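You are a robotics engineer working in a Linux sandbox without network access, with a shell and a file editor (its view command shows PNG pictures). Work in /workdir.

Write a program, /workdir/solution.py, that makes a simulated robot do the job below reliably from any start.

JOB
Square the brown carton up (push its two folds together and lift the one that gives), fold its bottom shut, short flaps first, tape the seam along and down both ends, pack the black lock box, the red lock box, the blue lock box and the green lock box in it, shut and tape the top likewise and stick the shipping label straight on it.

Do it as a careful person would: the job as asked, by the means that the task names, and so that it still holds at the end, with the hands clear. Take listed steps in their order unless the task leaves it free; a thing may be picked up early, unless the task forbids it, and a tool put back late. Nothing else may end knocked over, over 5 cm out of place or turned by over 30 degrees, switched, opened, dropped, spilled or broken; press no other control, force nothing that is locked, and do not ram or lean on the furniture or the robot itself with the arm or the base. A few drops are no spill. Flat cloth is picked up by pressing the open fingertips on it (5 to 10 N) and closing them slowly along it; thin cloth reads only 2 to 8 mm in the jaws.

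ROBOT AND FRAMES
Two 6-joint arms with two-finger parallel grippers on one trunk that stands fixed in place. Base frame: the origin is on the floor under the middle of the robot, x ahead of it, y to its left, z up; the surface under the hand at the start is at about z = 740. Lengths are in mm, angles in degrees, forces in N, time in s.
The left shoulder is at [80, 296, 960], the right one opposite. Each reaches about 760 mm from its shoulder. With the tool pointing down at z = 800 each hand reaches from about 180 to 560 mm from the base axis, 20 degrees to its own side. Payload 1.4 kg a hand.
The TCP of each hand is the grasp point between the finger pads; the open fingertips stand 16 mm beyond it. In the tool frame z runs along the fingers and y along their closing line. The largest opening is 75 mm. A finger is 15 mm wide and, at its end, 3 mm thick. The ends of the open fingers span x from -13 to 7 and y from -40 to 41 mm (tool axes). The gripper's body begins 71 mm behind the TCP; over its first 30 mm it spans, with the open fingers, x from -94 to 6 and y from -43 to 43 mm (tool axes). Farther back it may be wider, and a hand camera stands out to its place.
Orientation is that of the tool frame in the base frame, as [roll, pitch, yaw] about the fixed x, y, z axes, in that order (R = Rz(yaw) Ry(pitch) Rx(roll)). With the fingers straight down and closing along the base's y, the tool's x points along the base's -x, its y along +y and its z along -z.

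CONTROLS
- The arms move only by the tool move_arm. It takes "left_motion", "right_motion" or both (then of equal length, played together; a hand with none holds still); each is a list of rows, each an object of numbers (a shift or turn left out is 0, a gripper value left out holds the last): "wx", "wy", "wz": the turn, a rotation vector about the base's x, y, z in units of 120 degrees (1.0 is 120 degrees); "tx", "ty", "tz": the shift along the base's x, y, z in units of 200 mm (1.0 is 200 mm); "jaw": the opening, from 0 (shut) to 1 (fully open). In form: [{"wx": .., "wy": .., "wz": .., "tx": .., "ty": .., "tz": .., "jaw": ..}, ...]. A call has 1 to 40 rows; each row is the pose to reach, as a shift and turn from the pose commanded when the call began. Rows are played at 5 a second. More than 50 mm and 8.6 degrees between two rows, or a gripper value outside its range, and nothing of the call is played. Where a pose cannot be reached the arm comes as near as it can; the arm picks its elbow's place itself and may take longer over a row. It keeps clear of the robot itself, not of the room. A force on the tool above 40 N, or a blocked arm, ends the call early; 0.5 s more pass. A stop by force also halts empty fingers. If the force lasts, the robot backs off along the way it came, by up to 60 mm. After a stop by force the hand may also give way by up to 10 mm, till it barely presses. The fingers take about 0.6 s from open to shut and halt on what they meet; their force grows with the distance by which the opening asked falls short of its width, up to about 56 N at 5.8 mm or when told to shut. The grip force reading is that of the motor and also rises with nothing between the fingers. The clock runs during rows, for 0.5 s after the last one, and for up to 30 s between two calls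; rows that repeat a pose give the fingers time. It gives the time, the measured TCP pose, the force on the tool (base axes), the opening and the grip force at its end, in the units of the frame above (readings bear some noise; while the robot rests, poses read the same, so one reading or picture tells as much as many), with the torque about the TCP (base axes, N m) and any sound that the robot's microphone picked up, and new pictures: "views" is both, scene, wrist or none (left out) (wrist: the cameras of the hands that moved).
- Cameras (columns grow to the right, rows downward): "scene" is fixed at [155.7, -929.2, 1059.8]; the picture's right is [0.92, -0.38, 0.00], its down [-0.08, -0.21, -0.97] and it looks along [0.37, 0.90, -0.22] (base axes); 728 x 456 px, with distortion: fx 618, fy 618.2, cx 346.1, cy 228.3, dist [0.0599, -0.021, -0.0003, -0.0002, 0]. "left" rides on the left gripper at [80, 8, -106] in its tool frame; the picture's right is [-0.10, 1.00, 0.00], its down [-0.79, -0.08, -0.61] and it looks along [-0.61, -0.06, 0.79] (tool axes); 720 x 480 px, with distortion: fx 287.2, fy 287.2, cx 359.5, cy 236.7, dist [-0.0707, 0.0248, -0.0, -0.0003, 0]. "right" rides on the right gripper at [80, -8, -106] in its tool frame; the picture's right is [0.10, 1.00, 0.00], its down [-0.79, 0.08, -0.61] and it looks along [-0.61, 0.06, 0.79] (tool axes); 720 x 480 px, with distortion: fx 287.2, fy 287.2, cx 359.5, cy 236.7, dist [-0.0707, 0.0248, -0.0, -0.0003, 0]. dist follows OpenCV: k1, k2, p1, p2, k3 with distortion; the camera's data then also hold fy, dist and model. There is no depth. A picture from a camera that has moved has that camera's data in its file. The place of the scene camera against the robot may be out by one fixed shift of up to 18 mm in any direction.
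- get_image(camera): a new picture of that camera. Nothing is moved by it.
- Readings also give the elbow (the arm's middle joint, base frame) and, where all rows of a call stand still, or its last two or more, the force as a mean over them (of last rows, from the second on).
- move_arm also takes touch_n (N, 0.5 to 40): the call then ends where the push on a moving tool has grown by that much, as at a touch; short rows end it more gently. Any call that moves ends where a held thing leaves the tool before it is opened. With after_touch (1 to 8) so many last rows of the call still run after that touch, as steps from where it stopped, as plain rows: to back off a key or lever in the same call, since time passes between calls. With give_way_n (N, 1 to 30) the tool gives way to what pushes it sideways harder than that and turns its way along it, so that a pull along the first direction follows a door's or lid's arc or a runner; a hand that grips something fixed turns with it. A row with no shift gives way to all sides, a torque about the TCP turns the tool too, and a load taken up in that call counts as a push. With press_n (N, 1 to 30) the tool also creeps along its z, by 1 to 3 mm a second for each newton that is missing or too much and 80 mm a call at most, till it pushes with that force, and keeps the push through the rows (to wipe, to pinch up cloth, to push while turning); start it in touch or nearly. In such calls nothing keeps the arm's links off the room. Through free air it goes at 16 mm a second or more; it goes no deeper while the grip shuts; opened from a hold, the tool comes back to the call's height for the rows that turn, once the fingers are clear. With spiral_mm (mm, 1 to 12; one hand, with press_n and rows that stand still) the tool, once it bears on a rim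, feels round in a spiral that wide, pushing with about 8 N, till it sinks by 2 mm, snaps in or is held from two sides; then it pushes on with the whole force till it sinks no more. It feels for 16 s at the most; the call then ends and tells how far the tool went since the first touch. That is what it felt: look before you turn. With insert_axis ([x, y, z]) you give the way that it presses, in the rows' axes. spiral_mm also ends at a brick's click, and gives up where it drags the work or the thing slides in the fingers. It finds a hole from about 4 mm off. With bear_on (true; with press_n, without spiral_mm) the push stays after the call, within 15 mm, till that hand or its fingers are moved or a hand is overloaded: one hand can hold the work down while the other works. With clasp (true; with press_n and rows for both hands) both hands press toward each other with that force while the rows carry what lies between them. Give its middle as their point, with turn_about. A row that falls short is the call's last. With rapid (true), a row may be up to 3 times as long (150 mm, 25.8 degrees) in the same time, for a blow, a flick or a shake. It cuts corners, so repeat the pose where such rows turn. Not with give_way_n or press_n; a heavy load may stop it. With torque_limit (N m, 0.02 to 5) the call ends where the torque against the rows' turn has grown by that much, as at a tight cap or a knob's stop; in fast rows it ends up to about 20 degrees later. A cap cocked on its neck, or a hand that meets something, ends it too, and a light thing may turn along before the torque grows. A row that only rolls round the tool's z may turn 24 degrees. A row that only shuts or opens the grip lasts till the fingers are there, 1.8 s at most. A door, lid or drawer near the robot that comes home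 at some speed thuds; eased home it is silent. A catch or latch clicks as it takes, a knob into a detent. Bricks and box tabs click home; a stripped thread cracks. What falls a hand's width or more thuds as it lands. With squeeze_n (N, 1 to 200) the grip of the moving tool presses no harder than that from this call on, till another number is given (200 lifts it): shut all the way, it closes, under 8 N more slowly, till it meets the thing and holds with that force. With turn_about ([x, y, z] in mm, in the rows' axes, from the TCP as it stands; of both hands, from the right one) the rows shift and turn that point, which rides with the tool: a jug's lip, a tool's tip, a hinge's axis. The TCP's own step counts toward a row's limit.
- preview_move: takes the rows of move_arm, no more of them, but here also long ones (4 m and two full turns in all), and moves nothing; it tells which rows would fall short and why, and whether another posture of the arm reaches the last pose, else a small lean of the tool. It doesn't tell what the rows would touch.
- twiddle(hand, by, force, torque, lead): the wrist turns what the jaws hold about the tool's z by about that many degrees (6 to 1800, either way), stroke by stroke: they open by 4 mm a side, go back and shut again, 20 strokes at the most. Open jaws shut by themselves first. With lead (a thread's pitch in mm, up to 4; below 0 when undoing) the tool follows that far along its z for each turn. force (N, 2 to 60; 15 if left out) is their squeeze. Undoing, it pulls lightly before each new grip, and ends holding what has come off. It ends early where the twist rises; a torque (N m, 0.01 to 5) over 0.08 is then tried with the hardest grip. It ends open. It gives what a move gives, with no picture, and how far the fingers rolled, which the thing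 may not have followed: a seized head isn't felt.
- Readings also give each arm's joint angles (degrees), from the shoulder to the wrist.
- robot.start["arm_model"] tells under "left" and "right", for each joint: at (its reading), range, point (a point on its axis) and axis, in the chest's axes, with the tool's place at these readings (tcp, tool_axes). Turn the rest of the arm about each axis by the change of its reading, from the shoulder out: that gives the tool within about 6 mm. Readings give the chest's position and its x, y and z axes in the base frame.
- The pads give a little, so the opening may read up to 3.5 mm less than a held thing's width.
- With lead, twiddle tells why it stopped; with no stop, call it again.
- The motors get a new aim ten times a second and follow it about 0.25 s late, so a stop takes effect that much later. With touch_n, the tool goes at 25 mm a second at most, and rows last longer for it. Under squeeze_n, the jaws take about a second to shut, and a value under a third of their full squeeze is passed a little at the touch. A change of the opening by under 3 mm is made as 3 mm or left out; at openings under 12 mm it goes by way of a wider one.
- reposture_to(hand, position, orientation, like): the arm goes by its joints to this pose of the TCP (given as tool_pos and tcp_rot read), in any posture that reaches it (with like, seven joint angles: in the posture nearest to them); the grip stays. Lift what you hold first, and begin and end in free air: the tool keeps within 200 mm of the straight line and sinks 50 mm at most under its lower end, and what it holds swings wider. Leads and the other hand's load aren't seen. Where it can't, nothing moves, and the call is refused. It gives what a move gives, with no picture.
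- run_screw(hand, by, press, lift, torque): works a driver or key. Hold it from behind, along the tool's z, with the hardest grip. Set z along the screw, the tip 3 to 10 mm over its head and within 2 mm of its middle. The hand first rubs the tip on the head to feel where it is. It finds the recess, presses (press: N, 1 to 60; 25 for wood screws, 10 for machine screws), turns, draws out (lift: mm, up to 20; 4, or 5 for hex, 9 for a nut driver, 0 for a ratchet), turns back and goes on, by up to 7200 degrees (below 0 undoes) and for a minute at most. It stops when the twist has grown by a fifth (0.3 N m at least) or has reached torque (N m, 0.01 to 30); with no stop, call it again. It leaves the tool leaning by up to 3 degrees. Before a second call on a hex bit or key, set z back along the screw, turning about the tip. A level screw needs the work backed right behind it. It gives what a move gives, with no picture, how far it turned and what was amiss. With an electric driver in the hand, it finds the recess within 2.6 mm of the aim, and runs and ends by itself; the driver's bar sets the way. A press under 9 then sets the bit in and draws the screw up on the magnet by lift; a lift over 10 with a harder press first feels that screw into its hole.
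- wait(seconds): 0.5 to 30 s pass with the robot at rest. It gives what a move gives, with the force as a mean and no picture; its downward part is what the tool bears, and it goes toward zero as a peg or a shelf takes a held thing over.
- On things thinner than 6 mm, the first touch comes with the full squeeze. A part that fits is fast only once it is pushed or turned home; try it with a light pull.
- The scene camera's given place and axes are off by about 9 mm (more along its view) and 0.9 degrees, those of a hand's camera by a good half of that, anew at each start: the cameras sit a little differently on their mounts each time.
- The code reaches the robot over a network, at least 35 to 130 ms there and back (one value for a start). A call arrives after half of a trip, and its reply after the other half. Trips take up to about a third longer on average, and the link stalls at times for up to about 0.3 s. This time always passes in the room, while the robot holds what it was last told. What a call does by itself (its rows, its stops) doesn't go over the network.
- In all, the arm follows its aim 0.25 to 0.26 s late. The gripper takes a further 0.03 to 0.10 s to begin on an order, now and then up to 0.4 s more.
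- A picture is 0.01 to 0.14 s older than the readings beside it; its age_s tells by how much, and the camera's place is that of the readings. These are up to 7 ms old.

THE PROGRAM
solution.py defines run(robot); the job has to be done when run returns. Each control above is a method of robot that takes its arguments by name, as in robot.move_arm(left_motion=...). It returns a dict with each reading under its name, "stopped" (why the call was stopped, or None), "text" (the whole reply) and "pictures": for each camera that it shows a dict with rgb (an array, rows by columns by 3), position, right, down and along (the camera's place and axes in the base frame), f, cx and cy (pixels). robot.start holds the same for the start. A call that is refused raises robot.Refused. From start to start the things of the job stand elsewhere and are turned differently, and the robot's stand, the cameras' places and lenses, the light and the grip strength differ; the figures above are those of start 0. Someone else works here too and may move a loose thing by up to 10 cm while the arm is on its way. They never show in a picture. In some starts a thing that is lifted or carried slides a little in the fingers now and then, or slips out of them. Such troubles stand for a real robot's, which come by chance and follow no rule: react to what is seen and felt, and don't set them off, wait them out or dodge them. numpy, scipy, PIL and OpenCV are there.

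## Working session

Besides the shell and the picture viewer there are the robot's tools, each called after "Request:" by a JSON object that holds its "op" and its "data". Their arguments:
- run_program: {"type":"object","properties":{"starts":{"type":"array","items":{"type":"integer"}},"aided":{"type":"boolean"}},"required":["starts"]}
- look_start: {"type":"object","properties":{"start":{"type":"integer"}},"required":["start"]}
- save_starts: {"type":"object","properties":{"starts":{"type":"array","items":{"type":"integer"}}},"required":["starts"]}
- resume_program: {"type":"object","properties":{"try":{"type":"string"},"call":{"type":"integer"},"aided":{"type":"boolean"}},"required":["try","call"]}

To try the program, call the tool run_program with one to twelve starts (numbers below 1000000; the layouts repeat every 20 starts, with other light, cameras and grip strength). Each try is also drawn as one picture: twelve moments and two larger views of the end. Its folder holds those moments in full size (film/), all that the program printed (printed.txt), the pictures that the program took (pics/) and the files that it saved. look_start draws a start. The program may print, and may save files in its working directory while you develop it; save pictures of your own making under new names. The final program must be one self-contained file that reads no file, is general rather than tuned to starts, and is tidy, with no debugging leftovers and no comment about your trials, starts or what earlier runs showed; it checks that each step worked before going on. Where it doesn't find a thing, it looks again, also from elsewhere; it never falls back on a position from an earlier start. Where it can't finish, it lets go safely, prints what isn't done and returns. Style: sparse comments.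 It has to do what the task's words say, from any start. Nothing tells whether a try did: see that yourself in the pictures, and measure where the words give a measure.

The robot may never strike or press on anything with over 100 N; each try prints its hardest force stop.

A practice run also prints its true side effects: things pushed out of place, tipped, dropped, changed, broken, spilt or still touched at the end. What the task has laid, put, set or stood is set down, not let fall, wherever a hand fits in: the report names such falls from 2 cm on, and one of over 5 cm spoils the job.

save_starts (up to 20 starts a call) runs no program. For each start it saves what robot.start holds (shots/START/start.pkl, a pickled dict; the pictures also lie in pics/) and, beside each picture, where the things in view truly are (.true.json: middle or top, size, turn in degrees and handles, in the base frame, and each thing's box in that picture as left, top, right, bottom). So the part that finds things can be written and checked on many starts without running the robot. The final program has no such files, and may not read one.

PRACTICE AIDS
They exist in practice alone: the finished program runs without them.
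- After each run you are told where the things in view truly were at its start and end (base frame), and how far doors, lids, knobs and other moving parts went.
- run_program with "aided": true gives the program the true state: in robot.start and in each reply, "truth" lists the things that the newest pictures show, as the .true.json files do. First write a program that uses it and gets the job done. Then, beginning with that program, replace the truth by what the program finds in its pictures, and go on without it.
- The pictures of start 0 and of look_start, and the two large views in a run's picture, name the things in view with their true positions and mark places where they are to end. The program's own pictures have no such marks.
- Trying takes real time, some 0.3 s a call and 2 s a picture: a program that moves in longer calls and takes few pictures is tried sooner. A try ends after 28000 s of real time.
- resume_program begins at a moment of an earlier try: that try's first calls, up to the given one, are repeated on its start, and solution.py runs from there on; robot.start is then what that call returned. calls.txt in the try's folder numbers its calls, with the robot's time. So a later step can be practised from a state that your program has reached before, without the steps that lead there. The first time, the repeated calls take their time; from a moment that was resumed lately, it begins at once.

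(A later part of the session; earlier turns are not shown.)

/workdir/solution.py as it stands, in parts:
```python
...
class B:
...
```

Request:
{"op": "run_program", "data": {"starts": [0], "aided": true}}

```text
start 0: the program ran to its end; ended at 14 s after 8 calls; force stops 0; side effects: none; picture: runs/002_start0/film.png
truly, at the start (base frame, mm): brown carton middle [415.0, -91.0, 742.0], turned -110.0 degrees; black lock box middle [336.0, 121.0, 758.0], turned -149.0 degrees; brown carton inside top [378.0, -78.0, 818.0], turned -110.0 degrees; red lock box middle [314.0, 288.0, 758.0], turned 158.0 degrees; blue lock box middle [522.0, 112.0, 758.0], turned 165.0 degrees; green lock box middle [478.0, 234.0, 758.0], turned -9.0 degrees; shipping label middle [679.0, 115.0, 815.0], turned -83.0 degrees; brown carton front bottom flap middle [336.0, -63.0, 742.0], turned to 0.0 degrees (shut 90.0, open 0.0); brown carton left bottom flap middle [352.0, -31.0, 748.0], turned to 0.0 degrees (shut 90.0, open 0.0); brown carton back bottom flap middle [286.0, -204.0, 751.0], turned to 0.0 degrees (shut 90.0, open 0.0); brown carton left wall middle [427.0, -58.0, 748.0], turned to 2.0 degrees (shut 90.0, open 0.0); brown carton back wall middle [365.0, -232.0, 751.0], turned to 178.0 degrees (shut 90.0, open 0.0); brown carton right bottom flap middle [278.0, -239.0, 744.0], turned to -0.0 degrees (shut 90.0, open 0.0); brown carton right wall middle [353.0, -266.0, 744.0], turned to 2.0 degrees (shut 90.0, open 0.0); brown carton left top flap middle [502.0, -85.0, 748.0], turned to 0.0 degrees (shut 90.0, open 0.0); brown carton front top flap middle [494.0, -120.0, 742.0], turned to 0.0 degrees (shut 90.0, open 0.0)
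truly, at the end (base frame, mm): brown carton middle [415.0, -91.0, 742.0], turned -110.0 degrees; black lock box middle [336.0, 121.0, 758.0], turned -149.0 degrees; brown carton inside top [378.0, -78.0, 818.0], turned -110.0 degrees; red lock box middle [314.0, 288.0, 758.0], turned 158.0 degrees; blue lock box middle [522.0, 112.0, 758.0], turned 165.0 degrees; green lock box middle [478.0, 234.0, 758.0], turned -9.0 degrees; shipping label middle [679.0, 115.0, 815.0], turned -83.0 degrees; brown carton left bottom flap middle [352.0, -31.0, 748.0], turned to 0.0 degrees (shut 90.0, open 0.0); brown carton left wall middle [427.0, -58.0, 748.0], turned to 2.0 degrees (shut 90.0, open 0.0); label feeder middle [705.0, 118.0, 777.0], turned -83.0 degrees; brown carton front bottom flap middle [336.0, -63.0, 742.0], turned to 0.0 degrees (shut 90.0, open 0.0); brown carton left top flap middle [502.0, -85.0, 748.0], turned to 0.0 degrees (shut 90.0, open 0.0); brown carton front top flap middle [494.0, -120.0, 742.0], turned to 0.0 degrees (shut 90.0, open 0.0); brown carton back top flap middle [444.0, -261.0, 751.0], turned to 0.0 degrees (shut 90.0, open 0.0); brown carton back wall middle [365.0, -232.0, 751.0], turned to 178.0 degrees (shut 90.0, open 0.0); brown carton right top flap middle [428.0, -293.0, 744.0], turned to -0.0 degrees (shut 90.0, open 0.0)
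truly, parts that move: brown carton front bottom flap turns from 90 (shut) to 0 (open) degrees: 0 at the start, 0 to 0 on the way, 0 at the end; brown carton left bottom flap turns from 90 (shut) to 0 (open) degrees: 0 at the start, 0 to 0 on the way, 0 at the end; brown carton back bottom flap turns from 90 (shut) to 0 (open) degrees: 0 at the start, 0 to 0 on the way, 0 at the end; brown carton left wall turns from 90 (shut) to 0 (open) degrees: 2 at the start, 2 to 2 on the way, 2 at the end; brown carton back wall turns from 90 (shut) to 0 (open) degrees: 178 at the start, 178 to 178 on the way, 178 at the end; brown carton right bottom flap turns from 90 (shut) to 0 (open) degrees: -0 at the start, -0 to -0 on the way, -0 at the end; brown carton right wall turns from 90 (shut) to 0 (open) degrees: 2 at the start, 2 to 2 on the way, 2 at the end; brown carton left top flap turns from 90 (shut) to 0 (open) degrees: 0 at the start, 0 to 0 on the way, 0 at the end
], 'yaw': -110.0}, {'name': 'red lock box', 'centre': [314.0, 288.0, 758.0], 'size': [95.0, 56.0, 36.0], 'yaw': 158.0, 'tilt': 0, 'foot_top_z': [740.0, 776.0]}, {'name': 'blue lock box', 'centre': [522.0, 112.0, 758.0], 'size': [95.0, 56.0, 36.0], 'yaw': 165.0, 'tilt': 0, 'foot_top_z': [740.0, 776.0]}, {'name': 'green lock box', 'centre': [478.0, 234.0, 758.0], 'size': [95.0, 56.0, 36.0], 'yaw': -9.0, 'tilt': 0, 'foot_top_z': [740.0, 776.0]}, {'name': 'shipping label', 'centre': [679.0, 115.0, 815.0], 'size': [76.0, 114.0, 0.0], 'yaw': -83.0, 'tilt': 0, 'foot_top_z': [814.0, 816.0]}, {'name': 'brown carton left bottom flap', 'centre': [352.0, -31.0, 748.0], 'handles': [[316.0, -44.0, 749.0]], 'moves': 'turns', 'axis': [-0.34, -0.94, 0.03], 'pivot': [388.0, -44.0, 748.0], 'now': 0.0, 'shut_open': [90.0, 0.0]},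 {'name': 'brown carton left wall', 'centre': [427.0, -58.0, 748.0], 'moves': 'turns', 'axis': [-0.94, 0.34, 0.0], 'pivot': [402.0, -129.0, 749.0], 'now': 2.0, 'shut_open': [90.0, 0.0]}, {'name': 'label feeder', 'centre': [705.0, 118.0, 777.0], 'size': [120.0, 118.0, 75.0], 'yaw': -83.0, 'tilt': 0, 'foot_top_z': [740.0, 815.0]}, {'name': 'brown carton front bottom flap', 'centre': [336.0, -63.0, 742.0], 'handles': [[320.0, -20.0, 742.0]], 'moves': 'turns', 'axis': [0.34, 0.94, 0.0], 'pivot': [372.0, -76.0, 742.0], 'now': 0.0, 'shut_open': [90.0, 0.0]}, {'name': 'brown carton left top flap', 'centre': [502.0, -85.0, 748.0], 'handles': [[530.0, -95.0, 748.0]], 'moves': 'turns', 'axis': [0.34, 0.94, -0.03], 'pivot': [467.0, -72.0, 748.0], 'now': 0.0, 'shut_open': [90.0, 0.0]}, {'name': 'brown carton front top flap', 'centre': [494.0, -120.0, 742.0], 'handles': [[522.0, -130.0, 742.0]], 'moves': 'turns', 'axis': [-0.34, -0.94, 0.0], 'pivot': [458.0, -107.0, 742.0], 'now': 0.0, 'shut_open': [90.0, 0.0]}, {'name': 'brown carton back top flap', 'centre': [444.0, -261.0, 751.0], 'handles': [[472.0, -271.0, 751.0]], 'moves': 'turns', 'axis': [0.34, 0.94, 0.0], 'pivot': [408.0, -248.0, 751.0], 'now': 0.0, 'shut_open': [90.0, 0.0]}, {'name': 'brown carton back wall', 'centre': [365.0, -232.0, 751.0], 'moves': 'turns', 'axis': [-0.94, 0.34, 0.0], 'pivot': [328.0, -336.0, 749.0], 'now': 178.0, 'shut_open': [90.0, 0.0]}, {'name': 'brown carton right top flap', 'centre': [428.0, -293.0, 744.0], 'handles': [[456.0, -303.0, 744.0]], 'moves': 'turns', 'axis': [-0.34, -0.94, 0.03], 'pivot': [392.0, -280.0, 744.0], 'now': -0.0, 'shut_open': [90.0, 0.0]}], 'pictures': {}}
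```

```bash
cd /workdir; ls -R runs/002_start0 | head -70; cat runs/002_start0/calls.txt | cut -c1-300; cut -c1-600 runs/002_start0/printed.txt | head -150
```

```text
runs/002_start0:
calls.txt
film
film.png
pics
printed.txt
solution.py

runs/002_start0/film:
00_0s.png
01_0s.png
02_3s.png
03_3s.png
04_3s.png
05_8s.png
06_8s.png
07_14s.png
08_14s.png
09_14s.png
10_14s.png
11_14s.png

runs/002_start0/pics:
000_left.json
000_left.png
000_right.json
000_right.png
000_scene.json
000_scene.png
001_right.json
001_right.png
001_scene.json
001_scene.png
002_right.json
002_right.png
003_right.json
003_right.png
004_right.json
004_right.png
006_right.json
006_right.png
007_left.json
007_left.png
008_left.json
008_left.png
1 2.8 s move_arm
2 3.9 s move_arm
3 6.4 s move_arm
4 8.2 s move_arm
5 10.6 s move_arm
6 12.3 s move_arm
7 13.9 s move_arm
8 13.9 s preview_move
/workdir/runs/002_start0 ['.link', 'solution.py', 'printed.txt', 'pics'] ['Refused', '__class__', '__copy__', '__deepcopy__', '__delattr__', '__dict__', '__dir__', '__doc__', '__eq__', '__firstlineno__', '__format__', '__ge__', '__getattr__', '__getattribute__', '__getstate__', '__gt__', '__hash__', '__init__', '__init_subclass__', '__le__', '__lt__', '__module__', '__ne__', '__new__', '__reduce__', '__reduce_ex__', '__repr__', '__setattr__', '__sizeof__', '__static_attributes__', '__str__', '__subclasshook__', '__weakref__', '_answer', '_n', 'start']
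[{'name': 'brown carton', 'centre': [415.0, -91.0, 742.0], 'size': [220.0, 91.0, 4.0], 'yaw': -110.0, 'tilt': 0, 'foot_top_z': [740.0, 743.0]}, {'name': 'black lock box', 'centre': [336.0, 121.0, 758.0], 'size': [95.0, 56.0, 36.0], 'yaw': -149.0, 'tilt': 0, 'foot_top_z': [740.0, 776.0]}, {'name': 'brown carton inside', 'top': [378.0, -78.0, 818.0], 'size': [208.0, 138.0], 'yaw': -110.0}, {'name': 'red lock box', 'centre': [314.0, 288.0, 758.0], 'size': [95.0, 56.0, 36.0], 'yaw': 158.0, 'tilt': 0, 'foot_top_z': [740.0, 776.0]}, {'name': 'blue lock box', 'centre': [522.0, 112.0, 758.0], 'size': 
--- right [ 400. -400.  960.] real 3.07
time: 2.8
left_tool_pos: [317.4, 235.7, 955.3]
left_tcp_rot: [-179.4, 0.6, 180.0]
left_contact_force: [-0.2, 0.3, -0.2]
left_mean force: [-0.36, 0.27, 0.15]
left_torque: [0.0, -0.01, -0.01]
left_gripper_width: 75.0
left_finger_force: 0.1
left_joint angles: [11.8, 7.4, 0.0, 102.2, 69.6, 89.6, 11.8]
left_elbow: [112.9, 289.2, 1221.8]
right_tool_pos: [400.6, -401.4, 962.4]
right_tcp_rot: [-179.5, 0.4, 179.7]
right_contact_force: [-5.2, 1.2, -2.0]
right_mean force: [-6.78, 2.1, -2.72]
right_torque: [-0.07, -0.05, -0.04]
right_gripper_width: 75.0
right_finger_force: 0.0
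right_joint angles: [-14.6, 27.9, 0.0, 73.6, 77.9, 90.4, -14.3]
right_elbow: [199.0, -336.1, 1192.9]
right joints allow a turn about the tool's z of: [140.0, -100.0]
chest position: [0.0, -0.1, 960.0]
chest axes: [[1.0, 0.0, 0.0], [0.0, 1.0, 0.0], [0.0, 0.0, 1.0]]
dict_keys(['stopped', 'text', 'time', 'left_tool_pos', 'left_tcp_rot', 'left_contact_force', 'left_mean force', 'left_torque', 'left_gripper_width', 'left_finger_force', 'left_joint angles', 'left_elbow', 'right_tool_pos', 'right_tcp_rot', 'right_contact_force', 'right_mean force', 'right_torque', 'right_gripper_width', 'right_finger_force', 'right_joint angles', 'right_elbow', "right joints allow a turn about the tool's z of", 'chest position', 'chest axes', 'truth', 'pictures'])
[{'name': 'brown carton', 'centre': [415.0, -91.0, 742.0], 'size': [220.0, 91.0, 4.0], 'yaw': -110.0, 'tilt': 0, 'foot_top_z': [740.0, 743.0]}, {'name': 'black lock box', 'centre': [336.0, 121.0, 758.0], 'size': [95.0, 56.0, 36.0], 'yaw': -149.0, 'tilt': 0, 'foot_top_z': [740.0, 776.0]}, {'name': 'brown carton inside', 'top': [378.0, -78.0, 818.0], 'size': [208.0, 138.0], 'yaw': -110.0}, {'name': 'red lock box', 'centre': [314.0, 288.0, 758.0], 'size': [95.0, 56.0, 36.0], 'yaw': 158.0, 'tilt': 0, 'foot_top_z': [740.0, 776.0]}, {'name': 'blue lock box', 'centre': [522.0, 112.0, 758.0], 'size': 
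--- right [ 480. -430.  860.] real 1.23
time: 3.9
left_tool_pos: [317.4, 235.8, 955.3]
left_tcp_rot: [-179.4, 0.6, 180.0]
left_contact_force: [-1.2, -1.1, -0.5]
left_torque: [0.0, -0.01, 0.02]
left_gripper_width: 75.0
left_finger_force: 0.1
left_joint angles: [11.8, 7.4, 0.0, 102.2, 69.6, 89.6, 11.8]
left_elbow: [112.9, 289.2, 1221.8]
right_tool_pos: [436.5, -416.1, 915.0]
right_tcp_rot: [179.6, -8.3, -180.0]
right_contact_force: [-13.4, 2.5, -3.8]
right_torque: [-0.05, -0.14, 0.01]
right_gripper_width: 75.0
right_finger_force: 0.1
right_joint angles: [-14.8, 48.5, 0.0, 52.7, 87.0, 91.8, -14.7]
right_elbow: [270.9, -356.0, 1135.0]
right hand out of reach, approached as far as the arm can: row 2 (row 2: joint 4 at its end (1 is at the shoulder); short by 4.0 mm and 1.0 degrees)
right joints allow a turn about the tool's z of: [130.0, -100.0]
chest position: [0.0, -0.1, 960.0]
chest axes: [[1.0, 0.0, 0.0], [0.0, 1.0, 0.0], [0.0, 0.0, 1.0]]
--- right [ 560. -300.  900.] real 2.94
time: 6.4
left_tool_pos: [317.3, 235.7, 955.3]
left_tcp_rot: [-179.4, 0.6, 180.0]
left_contact_force: [0.3, 0.7, 0.3]
left_mean force: [-0.09, 0.2, 0.11]
left_torque: [0.03, -0.02, 0.0]
left_gripper_width: 75.0
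left_finger_force: 0.0
left_joint angles: [11.8, 7.4, 0.0, 102.2, 69.6, 89.6, 11.8]
left_elbow: [112.9, 289.2, 1221.8]
right_tool_pos: [513.4, -282.5, 945.1]
right_tcp_rot: [-179.2, 9.6, 120.4]
right_contact_force: [-1.3, 0.6, -2.9]
right_mean force: [-2.95, -0.28, -3.12]
right_torque: [0.05, -0.04, 0.06]
right_gripper_width: 75.0
right_finger_force: 0.1
right_joint angles: [0.6, 46.2, 0.0, 46.8, 83.0, 98.7, 60.0]
right_elbow: [270.0, -298.0, 1143.1]
right joints allow a turn about the tool's z of: [50.0, -20.0]
chest position: [0.0, -0.1, 960.0]
chest axes: [[1.0, 0.0, 0.0], [0.0, 1.0, 0.0], [0.0, 0.0, 1.0]]
--- right [ 450. -330.  830.] real 2.04
time: 8.2
left_tool_pos: [317.3, 235.7, 955.3]
left_tcp_rot: [-179.4, 0.6, 180.0]
left_contact_force: [0.5, -0.3, 0.0]
left_mean force: [0.01, 0.16, 0.01]
left_torque: [0.0, 0.03, -0.01]
left_gripper_width: 75.0
left_finger_force: 0.1
left_joint angles: [11.8, 7.4, 0.0, 102.2, 69.6, 89.6, 11.8]
left_elbow: [112.9, 289.2, 1221.8]
right_tool_pos: [405.7, -308.6, 880.0]
right_tcp_rot: [-179.5, 10.3, 119.8]
right_contact_force: [4.4, 1.2, -0.1]
right_mean force: [6.12, 0.75, 0.16]
right_torque: [0.03, 0.02, -0.06]
right_gripper_width: 75.0
right_finger_force: 0.0
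right_joint angles: [-3.2, 19.8, 0.0, 103.2, 51.7, 98.9, 56.6]
right_elbow: [169.0, -306.0, 1208.0]
right joints allow a turn about the tool's z of: [60.0, -180.0]
chest position: [0.0, -0.1, 960.0]
chest axes: [[1.0, 0.0, 0.0], [0.0, 1.0, 0.0], [0.0, 0.0, 1.0]]
--- right [ 500. -200. 1000.] real 2.32
time: 10.6
left_tool_pos: [317.3, 235.7, 955.3]
left_tcp_rot: [-179.4, 0.6, 180.0]
left_contact_force: [-0.5, 0.2, 0.3]
left_mean force: [0.07, -0.02, 0.3]
left_torque: [-0.01, -0.03, 0.04]
left_gripper_width: 75.0
left_finger_force: 0.1
left_joint angles: [11.8, 7.4, 0.0, 102.2, 69.6, 89.6, 11.8]
left_elbow: [112.9, 289.2, 1221.8]
right_tool_pos: [457.6, -185.0, 1056.5]
right_tcp_rot: [176.6, 31.3, 168.1]
right_contact_force: [-3.5, -2.8, -3.5]
right_mean force: [-5.27, -2.69, -4.15]
right_torque: [0.14, -0.03, 0.03]
right_gripper_width: 75.0
right_finger_force: 0.0
right_joint angles: [18.3, 15.0, 0.0, 72.4, 63.4, 102.2, 26.2]
right_elbow: [144.0, -272.2, 1215.2]
right joints allow a turn about the tool's z of: [90.0, -150.0]
chest position: [0.0, -0.1, 960.0]
chest axes: [[1.0, 0.0, 0.0], [0.0, 1.0, 0.0], [0.0, 0.0, 1.0]]
--- left [600. 130. 900.] real 1.89
time: 12.3
left_tool_pos: [496.0, 171.7, 921.8]
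left_tcp_rot: [-178.7, 3.1, 179.7]
left_contact_force: [-14.9, 3.3, -6.1]
left_torque: [-0.16, -0.4, -0.07]
left_gripper_width: 75.0
left_finger_force: 0.1
left_joint angles: [14.8, 54.9, 0.0, 36.9, 84.9, 89.5, 14.5]
left_elbow: [288.0, 240.2, 1112.0]
left hand out of reach, approached as far as the arm can: row 6 (row 6: joint 4 at its end (1 is at the shoulder); short by 25.0 mm and 0.0 degrees)
right_tool_pos: [457.7, -185.0, 1056.5]
right_tcp_rot: [176.6, 31.3, 168.1]
right_contact_force: [-4.5, -2.0, -3.1]
right_torque: [0.12, -0.05, 0.02]
right_gripper_width: 75.0
right_finger_force: 0.0
right_joint angles: [18.4, 15.1, 0.0, 72.4, 63.4, 102.2, 26.2]
right_elbow: [144.0, -272.2, 1215.2]
left joints allow a turn about the tool's z of: [130.0, -100.0]
chest position: [0.0, -0.1, 960.0]
chest axes: [[1.0, 0.0, 0.0], [0.0, 1.0, 0.0], [0.0, 0.0, 1.0]]
--- left [560. 130. 850.] real 1.7
time: 13.9
left_tool_pos: [444.4, 172.9, 869.1]
left_tcp_rot: [-179.7, 19.9, 179.8]
left_contact_force: [6.9, -1.9, 0.0]
left_mean force: [6.8, -2.35, 0.04]
left_torque: [-0.04, 0.08, -0.07]
left_gripper_width: 75.0
left_finger_force: 0.0
left_joint angles: [18.9, 24.7, 0.0, 99.8, 36.5, 95.9, 17.6]
```

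View /workdir/runs/002_start0/film.png

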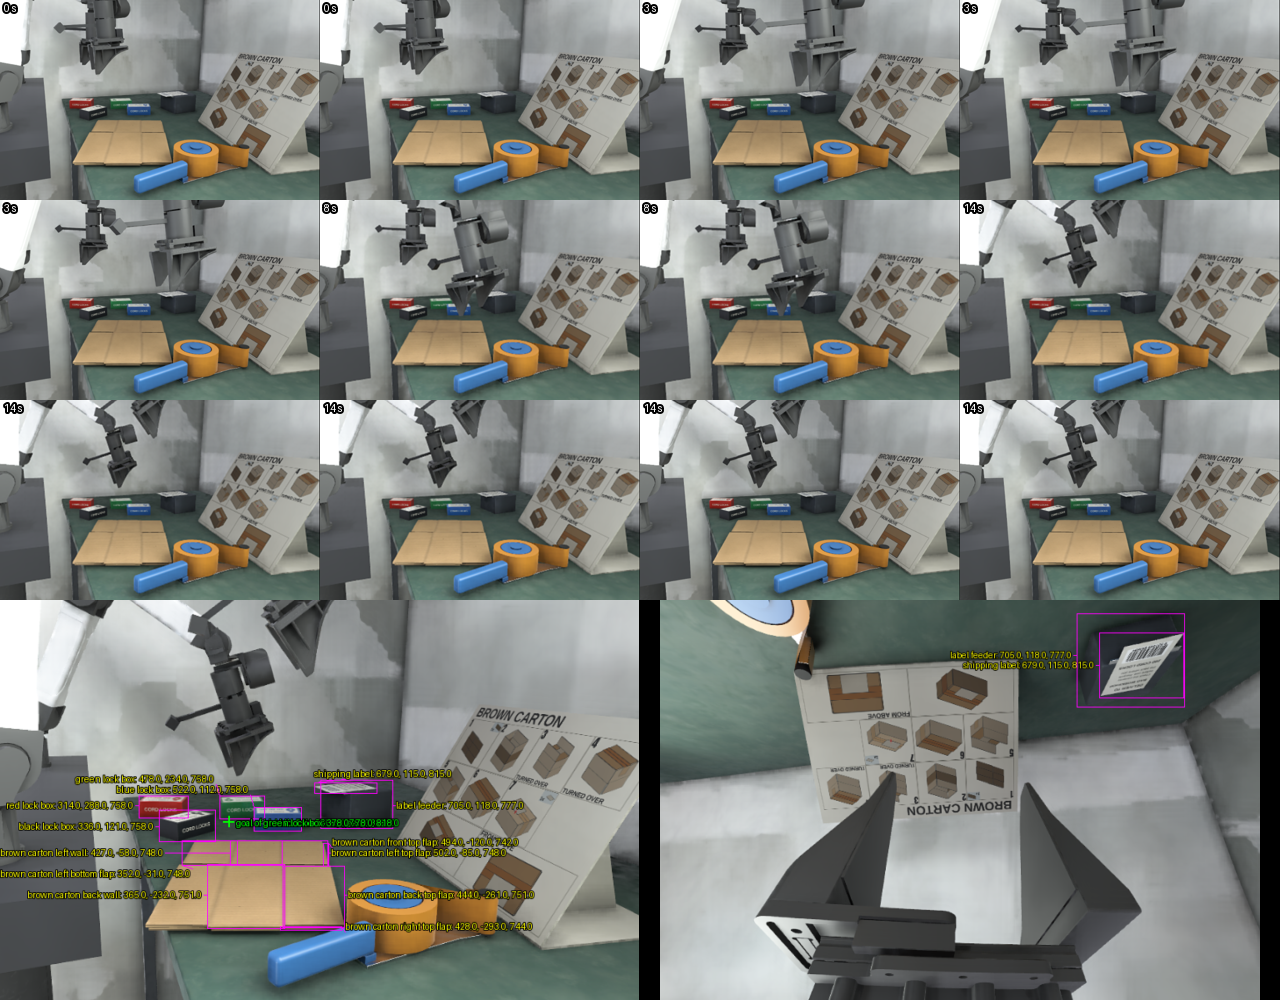

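```bash
cd /workdir; cat > dev/mont.py <<'EOF'
import sys, cv2, numpy as np
# mont.py out cols scale [rot] files...
out, cols, sc = sys.argv[1], int(sys.argv[2]), float(sys.argv[3])
fs = sys.argv[4:]
ims = []
for f in fs:
    crop = None
    if '@' in f:
        f, c = f.split('@'); crop = list(map(int, c.split(',')))
    im = cv2.imread(f)
    if im is None: print('missing', f); continue
    if crop: im = im[crop[1]:crop[3], crop[0]:crop[2]]
    im = cv2.resize(im, None, fx=sc, fy=sc, interpolation=cv2.INTER_CUBIC if sc > 1 else cv2.INTER_AREA)
    cv2.putText(im, f.split('/')[-1][:-4] + ' ' + (f.split('/')[-3] if f.count('/') > 1 else ''), (4, 14), 0, 0.45, (0, 255, 255), 1, cv2.LINE_AA)
    ims.append(im)
H = max(i.shape[0] for i in ims); W = max(i.shape[1] for i in ims)
rows = (len(ims) + cols - 1) // cols
M = np.zeros((rows * H, cols * W, 3), np.uint8)
for k, i in enumerate(ims):
    r, c = divmod(k, cols); M[r*H:r*H+i.shape[0], c*W:c*W+i.shape[1]] = i
cv2.imwrite(out, M)
EOF
P=runs/002_start0/pics; python3 dev/mont.py v/m.png 2 1 $P/001_right.png $P/002_right.png $P/003_right.png $P/004_right.png $P/007_left.png $P/008_left.png; tail -n 3 runs/002_start0/printed.txt | cut -c1-900; ls -la runs/002_start0/film | head -4; python3 -c "
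import cv2; print(cv2.imread('/workdir/runs/002_start0/film/05_8s.png').shape)"
```

```text
chest position: [0.0, -0.1, 960.0]
chest axes: [[1.0, 0.0, 0.0], [0.0, 1.0, 0.0], [0.0, 0.0, 1.0]]
{'stopped': None, 'text': "left hand would fall short: row 1 (row 1: the arm can't take that pose from this posture; short by 242.0 mm and 0.0 degrees; no clear posture reaches the last pose from here)", 'left hand would fall short': "row 1 (row 1: the arm can't take that pose from this posture; short by 242.0 mm and 0.0 degrees; no clear posture reaches the last pose from here)", 'truth': [{'name': 'brown carton', 'centre': [415.0, -91.0, 742.0], 'size': [220.0, 91.0, 4.0], 'yaw': -110.0, 'tilt': 0, 'foot_top_z': [740.0, 743.0]}, {'name': 'black lock box', 'centre': [336.0, 121.0, 758.0], 'size': [95.0, 56.0, 36.0], 'yaw': -149.0, 'tilt': 0, 'foot_top_z': [740.0, 776.0]}, {'name': 'brown carton inside', 'top': [378.0, -78.0, 818.0], 'size': [208.0, 138.0], 'yaw': -110.0}, {'name': 'red lock box', 'centre': [314.0, 288.0, 758.0], 'size': [95.0, 56.0, 36.0], 'yaw': 158.0, 'tilt': 0, 'foot
total 3100
drwxr-xr-x 2 agent agent   4096 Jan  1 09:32 .
drwxr-xr-x 4 agent agent   4096 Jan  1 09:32 ..
-rw-r--r-- 1 agent agent 259294 Jan  1  1970 00_0s.png
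(400, 640, 3)
```

View /workdir/v/m.png

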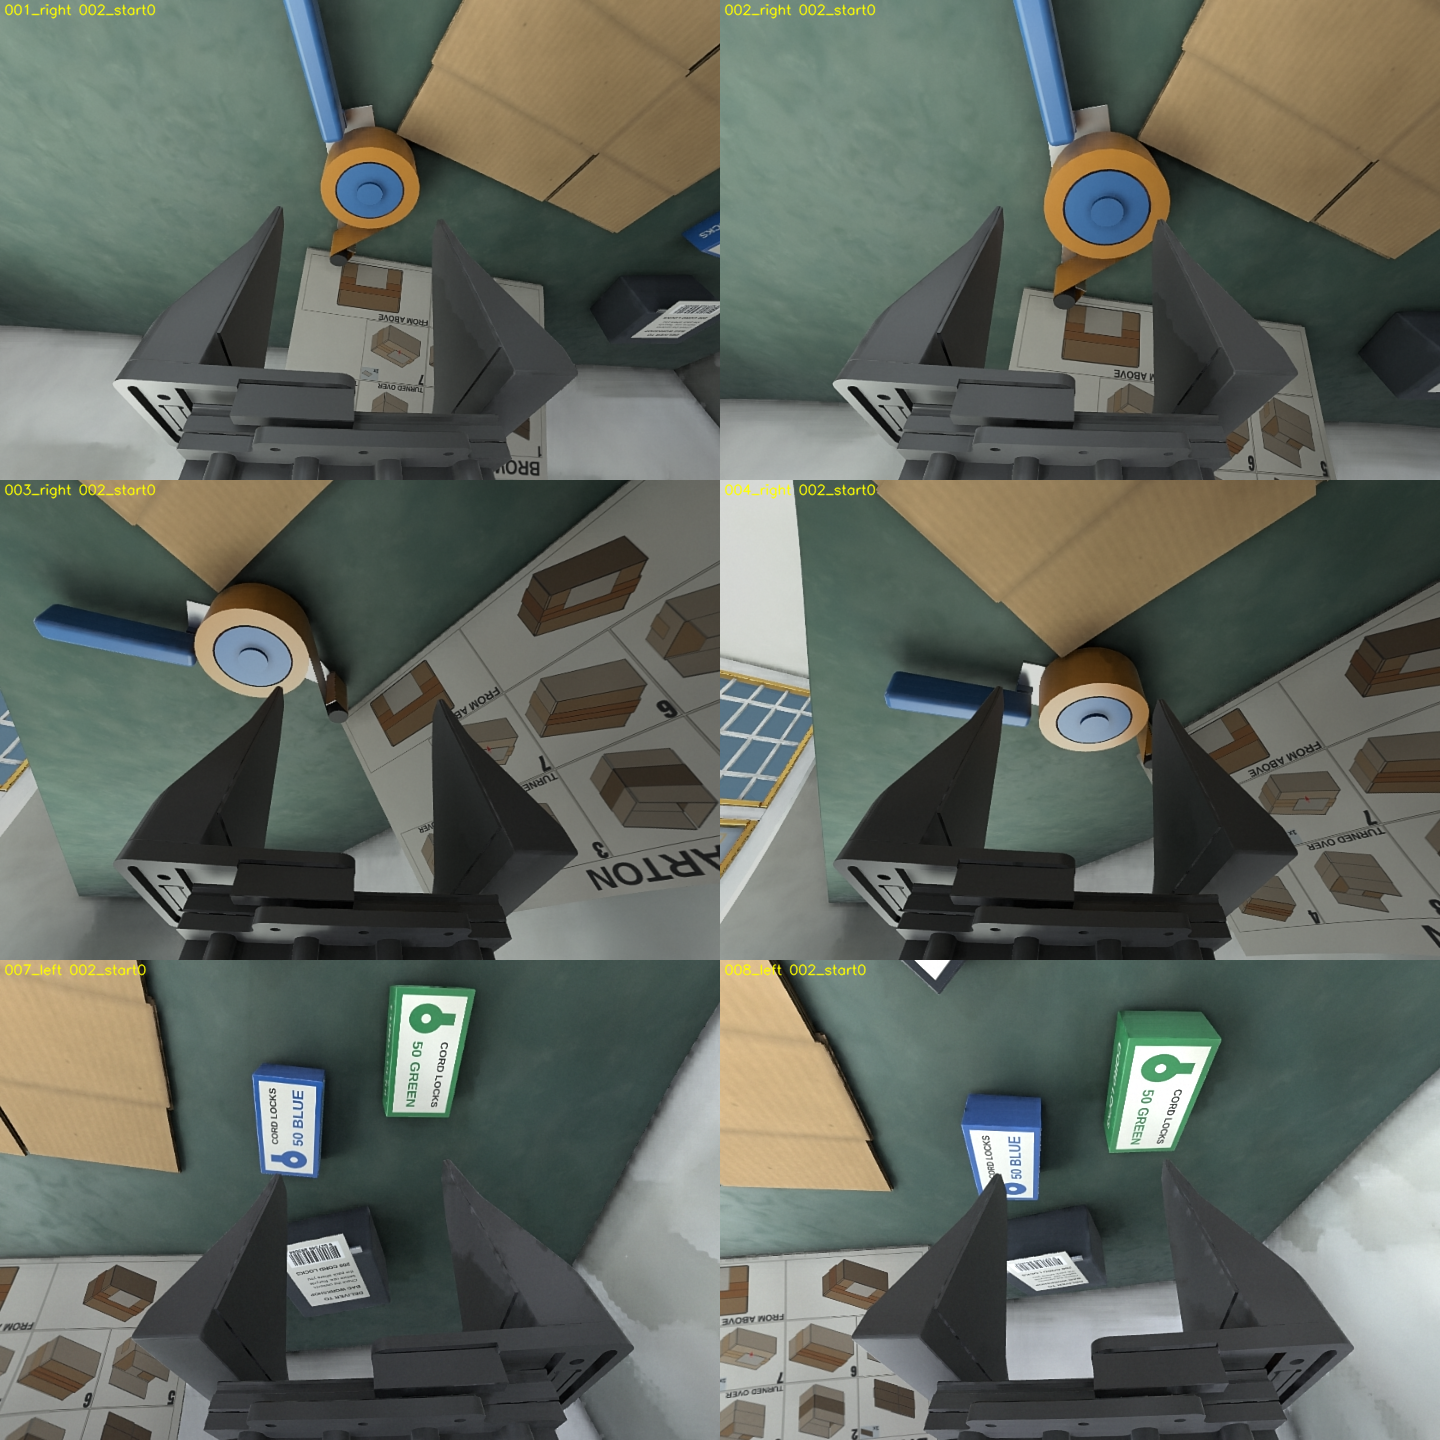

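```bash
cd /workdir; cat > dev/kin0.py <<'EOF'
import pickle, numpy as np
from scipy.spatial.transform import Rotation as Ro
np.set_printoptions(precision=2, suppress=True)
def rv(a, d): return Ro.from_rotvec(np.array(a)/np.linalg.norm(a)*np.radians(d)).as_matrix()
def fk(m, q):
    R = np.eye(3); t = np.zeros(3); P = []; A = []
    for i in range(7):
        a = np.array(m['axis'][i]); p = np.array(m['point'][i])
        P.append(R@p+t); A.append(R@a)
        if np.linalg.norm(a) < .5: continue
        Ri = rv(a, q[i]-m['at'][i]); ti = p-Ri@p
        t = R@ti+t; R = R@Ri
    return np.array(P), np.array(A), R@np.array(m['tcp'])+t, R@np.array(m['tool_axes']).T
for s in (0, 5, 11):
  d = pickle.load(open(f'shots/{s}/start.pkl', 'rb'))
  for h in ('left', 'right'):
    P, A, p, R = fk(d['arm_model'][h], [0, 0, 0, 90, 0, 90, 0])
    print(s, h, p, R.ravel())
    if s == 0: print(np.c_[P, A])
EOF
python3 dev/kin0.py
cat > dev/camerr.py <<'EOF'
import pickle, json, numpy as np, cv2
from scipy.spatial.transform import Rotation as Ro
from scipy.optimize import least_squares
np.set_printoptions(precision=1, suppress=True, linewidth=200)
def proj(c, R, p, X, dist=True):
    Y = (X-p)@R
    x = Y[:, :2]/Y[:, 2:]
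    r2 = (x**2).sum(1, keepdims=True); k = c['dist']
    if dist: x = x*(1+k[0]*r2+k[1]*r2**2)
    return x*[c['f'], c['fy']]+[c['cx'], c['cy']]
for s in range(20):
    d = pickle.load(open(f'shots/{s}/start.pkl', 'rb'))
    for h in ('left', 'right', 'scene'):
        c = d['pictures'][h]; R0 = np.c_[c['right'], c['down'], c['along']]; p0 = c['position']
        T = [t for t in json.load(open(f'shots/{s}/pics/000_{h}.true.json'))['things'] if 'box' in t and 'size' in t and ('lock' in t['name'] or 'label' in t['name'])]
        T = [t for t in T if t['box'][0] > 0 and t['box'][1] > 0 and t['box'][2] < 720 and t['box'][3] < 480]
        if len(T) < 3: continue
        def res(v):
            R = Ro.from_rotvec(np.radians(v[:3])).as_matrix()@R0; p = p0+v[3:]; o = []
            for t in T:
                C = np.array([[a, b, e] for a in (-.5, .5) for b in (-.5, .5) for e in (-.5, .5)])*t['size']
                X = C@Ro.from_euler('z', t['yaw'], degrees=True).as_matrix().T+t['centre']
                u = proj(c, R, p, X); o += list(np.r_[u.min(0), u.max(0)]-t['box'])
            return np.array(o)
        r = least_squares(res, np.zeros(6), loss='soft_l1', f_scale=1.)
        e = ''
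        if h != 'scene':
            dR = Ro.from_rotvec(np.radians(r.x[:3])).as_matrix()
            e = p0+r.x[3:]+dR@(np.array(d[h+'_tool_pos'])-p0)-np.array(d[h+'_tool_pos'])
        print(s, h, len(T), r.x, 'tcp', e, 'med', np.median(abs(r.fun)).round(2), abs(r.fun).max().round(1))
EOF
python3 dev/camerr.py
```

```text
0 left [565.34 300.02 279.88] [-0. -0.  1. -0.  1.  0. -1. -0. -0.]
[[ 60.   300.   -40.9    0.     0.    -1.  ]
 [ 80.02 300.01  -0.    -0.     1.     0.  ]
 [ 80.02 300.01  -0.     0.     0.     0.  ]
 [ 80.05 300.   264.01  -0.     1.    -0.  ]
 [325.1  299.94 323.93  -0.     1.    -0.  ]
 [399.11 300.02 363.33   0.    -0.     1.  ]
 [434.41 299.96 323.82  -1.    -0.     0.  ]]
0 right [ 565.34 -299.99  279.87] [ 0. -0.  1. -0.  1. -0. -1.  0.  0.]
[[  60.   -300.    -40.9     0.      0.      1.  ]
 [  80.05 -299.98    0.      0.      1.      0.  ]
 [  80.05 -299.98    0.      0.      0.      0.  ]
 [  79.99 -300.02  263.93    0.      1.     -0.  ]
 [ 325.05 -299.97  323.96    0.      1.     -0.  ]
 [ 399.04 -300.06  363.4     0.     -0.     -1.  ]
 [ 434.35 -300.08  323.94    1.     -0.      0.  ]]
5 left [565.31 300.01 280.08] [ 0. -0.  1.  0.  1.  0. -1.  0.  0.]
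5 right [ 565.24 -299.98  279.96] [ 0. -0.  1. -0.  1.  0. -1.  0.  0.]
11 left [565.3  299.99 280.11] [ 0. -0.  1.  0.  1.  0. -1.  0.  0.]
11 right [ 565.25 -299.99  280.05] [ 0.  0.  1.  0.  1. -0. -1.  0.  0.]
0 left 5 [ 3.9  0.8 -1.7  5.6 -7.5 -7.5] tcp [ 3.8 -2.6 -9.1] med 0.57 25.8
0 right 4 [  4.3  -5.1  -1.4 -13.3   6.7 -16.3] tcp [-3.8 12.4 -7.9] med 0.45 43.0
0 scene 5 [-0.5 -1.1  0.4 -0.5 -2.1 -7.2] tcp  med 0.2 0.7
1 left 5 [ 0.5 -0.1  8.2 -1.8 -8.6 -9.1] tcp [-1.3  3.8 -9. ] med 0.57 43.6
1 right 4 [-1.1 -0.5 -0.4  2.2  3.9 -6.1] tcp [ 3.3  1.4 -5.5] med 0.39 22.2
1 scene 5 [-0.8 -0.1  0.5  6.7 -7.5 -1.3] tcp  med 0.35 1.2
2 left 5 [ 2.5  0.5 -4.2 -3.7  5.8  4.9] tcp [-5.4  4.3  3.7] med 0.36 26.2
2 right 4 [-0.7  1.9  0.7 -4.1 -0.  14.9] tcp [-7.8 -0.3 12.1] med 0.3 1.0
2 scene 5 [-0.4 -0.2  0.9  0.1 20.3  1. ] tcp  med 0.23 0.8
3 left 5 [ 1.2  0.8  1.4  5.4 -6.2 -1. ] tcp [ 4.1 -2.  -2.3] med 0.28 2.7
3 right 5 [  0.5  -2.6   2.7   6.4 -10.1 -10.6] tcp [10.5 -5.3 -6.8] med 0.64 48.6
3 scene 5 [ -0.   -0.1   0.   16.1  -8.9 -24.4] tcp  med 0.26 1.3
4 left 5 [ 0.6  2.3  1.9  3.3 -2.8 -2.2] tcp [-0.8  0.9 -5.4] med 0.35 2.9
4 right 4 [ -1.9  -3.8   3.3 -22.1   4.   -3.8] tcp [-15.9   5.6   1.6] med 0.92 45.6
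4 scene 5 [  0.1  -0.5  -1.  -13.4  -1.6 -10.1] tcp  med 0.26 0.7
5 left 5 [  7.    1.3   3.2  -5.7 -31.5  -0.6] tcp [ -8.1 -14.   -2.5] med 1.03 53.8
5 right 4 [  2.4  -6.7   2.  -25.1  13.8  -5.7] tcp [-13.6  21.    4.5] med 0.58 21.3
5 scene 5 [-0.3 -0.4 -0.7  2.3 -5.2 -4.1] tcp  med 0.28 0.7
6 left 4 [-0.1 -0.2 -1.2 -3.2  2.  -2.1] tcp [-3.  -0.  -1.7] med 0.3 0.8
6 right 3 [  2.   -5.7  -2.8 -13.   11.4 -16.1] tcp [-2.4 10.9 -7.7] med 0.25 39.4
6 scene 5 [-0.9 -0.5 -0.4 -9.9 -2.2 -4.9] tcp  med 0.22 0.7
7 left 5 [-0.3 -0.   1.6 -6.6 -4.8  5.5] tcp [-6.3 -3.1  5.6] med 0.5 59.6
7 right 4 [-0.2 -0.2 -1.1 -3.1 -5.8  4.6] tcp [-2.5 -7.7  4.9] med 0.49 43.0
7 scene 5 [-0.1 -0.5  0.1 -8.9 -7.3  7.4] tcp  med 0.26 3.4
8 left 5 [-2.9 -0.1 -1.8 -4.1  2.1  1.2] tcp [-4.3 -5.7  1.8] med 0.49 46.8
8 right 4 [ -1.8  -3.1  -0.3  -5.    7.4 -16.3] tcp [  0.6   3.6 -12.2] med 0.49 43.4
8 scene 5 [ -0.7  -1.    0.5  -6.6 -10.4 -11.1] tcp  med 0.24 1.4
9 left 5 [-0.8 -0.2 -2.7  0.1  9.  -2.4] tcp [-0.   3.6 -1.9] med 0.54 34.3
9 right 4 [ 2.7 -2.  -1.5 -8.9  5.9 12.1] tcp [-5.1  8.7 15.5] med 0.67 11.8
9 scene 5 [ 0.5 -1.1 -0.2  4.2  3.2 -6.4] tcp  med 0.4 6.0
10 left 4 [ 3.9  0.2  0.4  8.8 -4.1 -1.9] tcp [ 8.5  3.8 -2.3] med 0.42 5.5
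10 right 3 [-0.5 -2.1  2.9 -1.   0.6 -7.4] tcp [ 2.4  3.9 -4.3] med 0.35 1.2
10 scene 5 [ 0.5  0.1  0.3 -2.3 19.5 -4. ] tcp  med 0.18 0.7
11 left 4 [-1.9  3.1 -0.3  9.9 -0.5 24.5] tcp [ 3.8 -4.6 20.8] med 0.72 4.8
11 right 5 [ 0.1 -0.5  0.1  0.4 -6.9  1.1] tcp [ 1.3 -6.5  1.8] med 0.81 20.8
11 scene 5 [ -0.1   1.1  -0.3   8.3  -6.8 -11.9] tcp  med 0.26 0.8
12 left 5 [ 2.3 -0.  -0.9 -6.5 -2.   3.3] tcp [-6.5  1.   3.1] med 0.54 14.5
12 right 3 [ -29.6   -5.7   -5.9 -141.9  164.3  174.4] tcp [-134.3  104.9  193.4] med 1.74 22.4
12 scene 5 [  0.8  -0.1  -0.5  -5.5   0.4 -19.3] tcp  med 0.27 26.8
13 left 5 [  0.6  -1.7  -2.   -1.1   1.9 -10.1] tcp [ 1.7  0.1 -7.8] med 0.29 15.8
13 right 5 [ 3.7 -2.3  2.6 -9.8 -2.1 -2.7] tcp [-6.2  8.3  1.3] med 0.37 40.8
13 scene 5 [ 0.4  0.  -0.4  8.2  4.6  5.8] tcp  med 0.24 1.0
14 left 5 [ 3.9  2.8 -0.5  5.9  5.  -1. ] tcp [ 0.6 11.6 -5.2] med 0.3 1.0
14 right 4 [-0.  -1.5  1.5  3.2 -0.9 -6. ] tcp [ 5.6  1.3 -3.9] med 0.51 16.0
14 scene 5 [ -0.8   0.5   0.2   3.3  -1.1 -20. ] tcp  med 0.19 1.3
15 left 6 [ 1.   1.5  1.1 -1.2 -6.3  6.3] tcp [-3.8 -3.   4.2] med 0.35 27.5
15 right 4 [ -1.3  -2.9  -3.5 -14.1  23.8  19.2] tcp [-8.6 16.4 23.2] med 1.08 12.1
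15 scene 6 [  0.4   0.3   0.3   5.6 -10.6  -7.7] tcp  med 0.31 1.5
16 left 5 [ -0.   -4.4  -0.1 -22.   -7.5  -6.1] tcp [-14.   -7.8   0.4] med 0.59 11.6
16 right 5 [ -1.9   1.9   0.6   3.8 -12.6   3.7] tcp [  0.2 -15.3   0.8] med 0.68 9.5
16 scene 6 [ -0.3  -0.3  -0.5 -20.   -6.7   2.3] tcp  med 0.3 1.3
17 left 4 [-1.2  0.8 -3.7  1.2 15.3  9.7] tcp [-1.   7.8  8.8] med 0.66 54.6
17 right 4 [-0.9 -0.5 -1.1 -6.9  2.6 -5.2] tcp [-5.8 -0.7 -4.6] med 0.22 0.9
17 scene 4 [ -0.7  -0.1  -0.    9.6   8.8 -17.4] tcp  med 0.27 1.0
18 left 5 [-0.7  2.2 -0.6 10.2  7.6  0.2] tcp [ 5.9  5.4 -2.8] med 0.35 10.6
18 right 4 [-1.2  0.2 -2.1  0.7  6.9  9.7] tcp [0.5 1.7 9.3] med 1.01 7.2
18 scene 5 [-0.8 -0.2 -0.4 -4.9  2.1  2.5] tcp  med 0.28 13.2
19 left 5 [ -1.4  -5.5   1.5  -9.   -4.9 -23. ] tcp [  1.1  -5.1 -14.5] med 1.22 64.2
19 right 4 [-2.2  0.3 -1.3  1.5  3.8 -4.5] tcp [ 1.2 -2.1 -5.1] med 0.42 20.3
19 scene 5 [ -0.5   0.2   0.8  10.2   3.9 -29.3] tcp  med 0.29 0.9
```

```bash
cd /workdir; cat > dev/core.py <<'EOF'
import numpy as np
import cv2
from scipy.spatial.transform import Rotation
from scipy.optimize import least_squares

HANDS = ('left', 'right')
X, Y, Z = np.eye(3)


def unit(v):
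    v = np.asarray(v, float)
    return v / np.linalg.norm(v)


def turn(axis, deg=None):
    v = np.asarray(axis, float) if deg is None else unit(axis) * deg
    return cv2.Rodrigues(np.radians(v))[0]


def rotvec(R):
    return Rotation.from_matrix(R).as_rotvec(degrees=True)


def pose(p=(0, 0, 0), R=None):
    T = np.eye(4)
    T[:3, 3] = p
    if R is not None:
        T[:3, :3] = R
    return T


def inv(T):
    return pose(-T[:3, :3].T @ T[:3, 3], T[:3, :3].T)


def apply(T, pts):
    return np.asarray(pts, float) @ T[:3, :3].T + T[:3, 3]


def shifted(T, d):
    return pose(T[:3, 3] + d, T[:3, :3])


def blend(A, B, a):
    return pose(A[:3, 3] * (1 - a) + B[:3, 3] * a, turn(a * rotvec(B[:3, :3] @ A[:3, :3].T)) @ A[:3, :3])


def apart(A, B):
    return np.linalg.norm(A[:3, 3] - B[:3, 3]), np.linalg.norm(rotvec(B[:3, :3] @ A[:3, :3].T))


def axes(z, x=None, y=None):
    z = unit(z)
    if x is not None:
        y = np.cross(z, x)
    x = unit(np.cross(y, z))
    return np.c_[x, np.cross(z, x), z]


def heading(deg):
    return np.array([np.cos(np.radians(deg)), np.sin(np.radians(deg)), 0.])


def wrap(deg, period=360.):
    return (deg + period / 2) % period - period / 2


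DOWN = axes(-Z, x=-X)
LOW = np.array([-148., -88, 2, -88, 2, -118])
HIGH = np.array([173., 118, 175, 88, 178, 118])
SIDE = {'left': 1., 'right': -1.}
WRIST_TO_TCP = np.array([44., 0., 166.3])


def chain(hand, q):
    s = SIDE[hand]
    T = pose([60, 300 * s, 960], turn(Z, -s * q[0]))
    out = [T]
    for p, axis, a in (([20, 0, 0], Y, q[1]), ([0, 0, 264], Y, q[2] - 90), ([245, 0, 60], Y, q[3]),
                       ([74, 0, 0], Z, s * (q[4] - 90)), ([0, 0, 0], X, -s * q[5])):
        T = T @ pose(p, turn(axis * a))
        out.append(T)
    out.append(T @ pose(R=turn(Y, 90)) @ pose(WRIST_TO_TCP))
    return out


def fk(hand, q):
    return chain(hand, q)[-1]


def ik(hand, T):
    s = SIDE[hand]
    R = T[:3, :3]
    w = T[:3, 3] - R @ WRIST_TO_TCP - [60, 300 * s, 960]
    yaw = np.arctan2(w[1], w[0])
    c, n = np.cos(yaw), np.sin(yaw)
    L = np.array([[c, n, 0], [-n, c, 0], [0, 0, 1]]) @ R
    side = np.arcsin(np.clip(L[1, 2], -1, 1))
    pitch = np.arctan2(-L[2, 2], L[0, 2])
    roll = np.arctan2(L[1, 0], L[1, 1])
    r = np.hypot(w[0], w[1]) - 20 - 74 * np.cos(pitch)
    z = w[2] + 74 * np.sin(pitch)
    d, fore = np.hypot(r, z), np.hypot(245, 60)
    spare = 264 + fore - d
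    d = np.clip(d, 20, 264 + fore)
    q1 = np.arctan2(r, z) - np.arccos(np.clip((264 ** 2 + d * d - fore ** 2) / (528 * d), -1, 1))
    bend = np.arccos(np.clip((d * d - 264 ** 2 - fore ** 2) / (528 * fore), -1, 1))
    q2 = bend + np.arctan2(60, 245)
    q = np.degrees([-s * yaw, q1, q2, pitch - q1 - q2 + np.pi / 2, np.pi / 2 + s * side, -s * roll])
    q[3] = wrap(q[3])
    return q, min((q - LOW).min(), (HIGH - q).min(), spare / 2)
EOF
cat > dev/t_ik.py <<'EOF'
import sys; sys.path.insert(0,'dev')
from core import *
import pickle
np.set_printoptions(precision=2, suppress=True, linewidth=200)
for s in (0,5,11):
    d = pickle.load(open(f'shots/{s}/start.pkl', 'rb'))
    for h in HANDS:
        q=np.delete(d['arm_model'][h]['at'],2); T=fk(h,q)
        print(T[:3,3]-d[h+'_tool_pos'], rotvec(T[:3,:3]@np.array(d['arm_model'][h]['tool_axes'])), ik(h,T)[0]-q)
rng=np.random.default_rng(0)
e=0
for i in range(300):
    q=np.array([rng.uniform(-90,90),rng.uniform(0,90),rng.uniform(20,150),rng.uniform(-80,80),rng.uniform(10,170),rng.uniform(-110,110)])
    for h in HANDS:
        T=fk(h,q); q2,m=ik(h,T)
        if abs(q2-q).max()>1e-3: e+=1
print(e)
for tilt in (-15,0,15,30,45,60,90):
    print('tilt',tilt,end=': ')
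    for z in (760,800,850,900,950,1000,1050):
        ok=[r for r in range(100,800,5) if ik('right',pose([60+r,-300,z],turn(Y,-tilt)@DOWN))[1]>2]
        print(z,(min(ok),max(ok)) if ok else None,end=' ')
    print()
EOF
python3 dev/t_ik.py
```

```text
[-0.01  0.06  0.02] [-0.   -0.02 -0.  ] [ 0. -0. -0.  0.  0.  0.]
[-0.19  0.26  0.12] [-0.  0.  0.] [ 0. -0.  0.  0.  0. -0.]
[ 0.04 -0.18  0.21] [-0.01  0.   -0.  ] [ 0. -0. -0.  0.  0. -0.]
[0.13 0.1  0.14] [-0.   -0.   -0.01] [ 0.  0. -0.  0.  0.  0.]
[-0.12  0.11 -0.08] [-0.  0.  0.] [ 0.  0. -0.  0.  0.  0.]
[-0.15 -0.12  0.18] [-0.    0.    0.01] [-0.  0. -0.  0.  0. -0.]
0
tilt -15: 760 (100, 425) 800 (100, 415) 850 (100, 390) 900 (100, 355) 950 (100, 285) 1000 None 1050 None 
tilt 0: 760 (100, 485) 800 (100, 480) 850 (100, 470) 900 (100, 445) 950 (100, 410) 1000 (110, 335) 1050 None 
tilt 15: 760 (125, 550) 800 (100, 545) 850 (100, 530) 900 (100, 515) 950 (100, 495) 1000 (100, 460) 1050 (140, 400) 
tilt 30: 760 (195, 610) 800 (165, 605) 850 (100, 600) 900 (100, 585) 950 (100, 560) 1000 (100, 535) 1050 (100, 500) 
tilt 45: 760 (255, 670) 800 (245, 665) 850 (185, 660) 900 (120, 650) 950 (100, 630) 1000 (100, 610) 1050 (100, 580) 
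tilt 60: 760 (320, 715) 800 (300, 715) 850 (290, 715) 900 (185, 705) 950 (160, 695) 1000 (125, 675) 1050 (125, 650) 
tilt 90: 760 (590, 745) 800 (575, 755) 850 (540, 765) 900 (480, 770) 950 (350, 770) 1000 (305, 765) 1050 (225, 750) 
```

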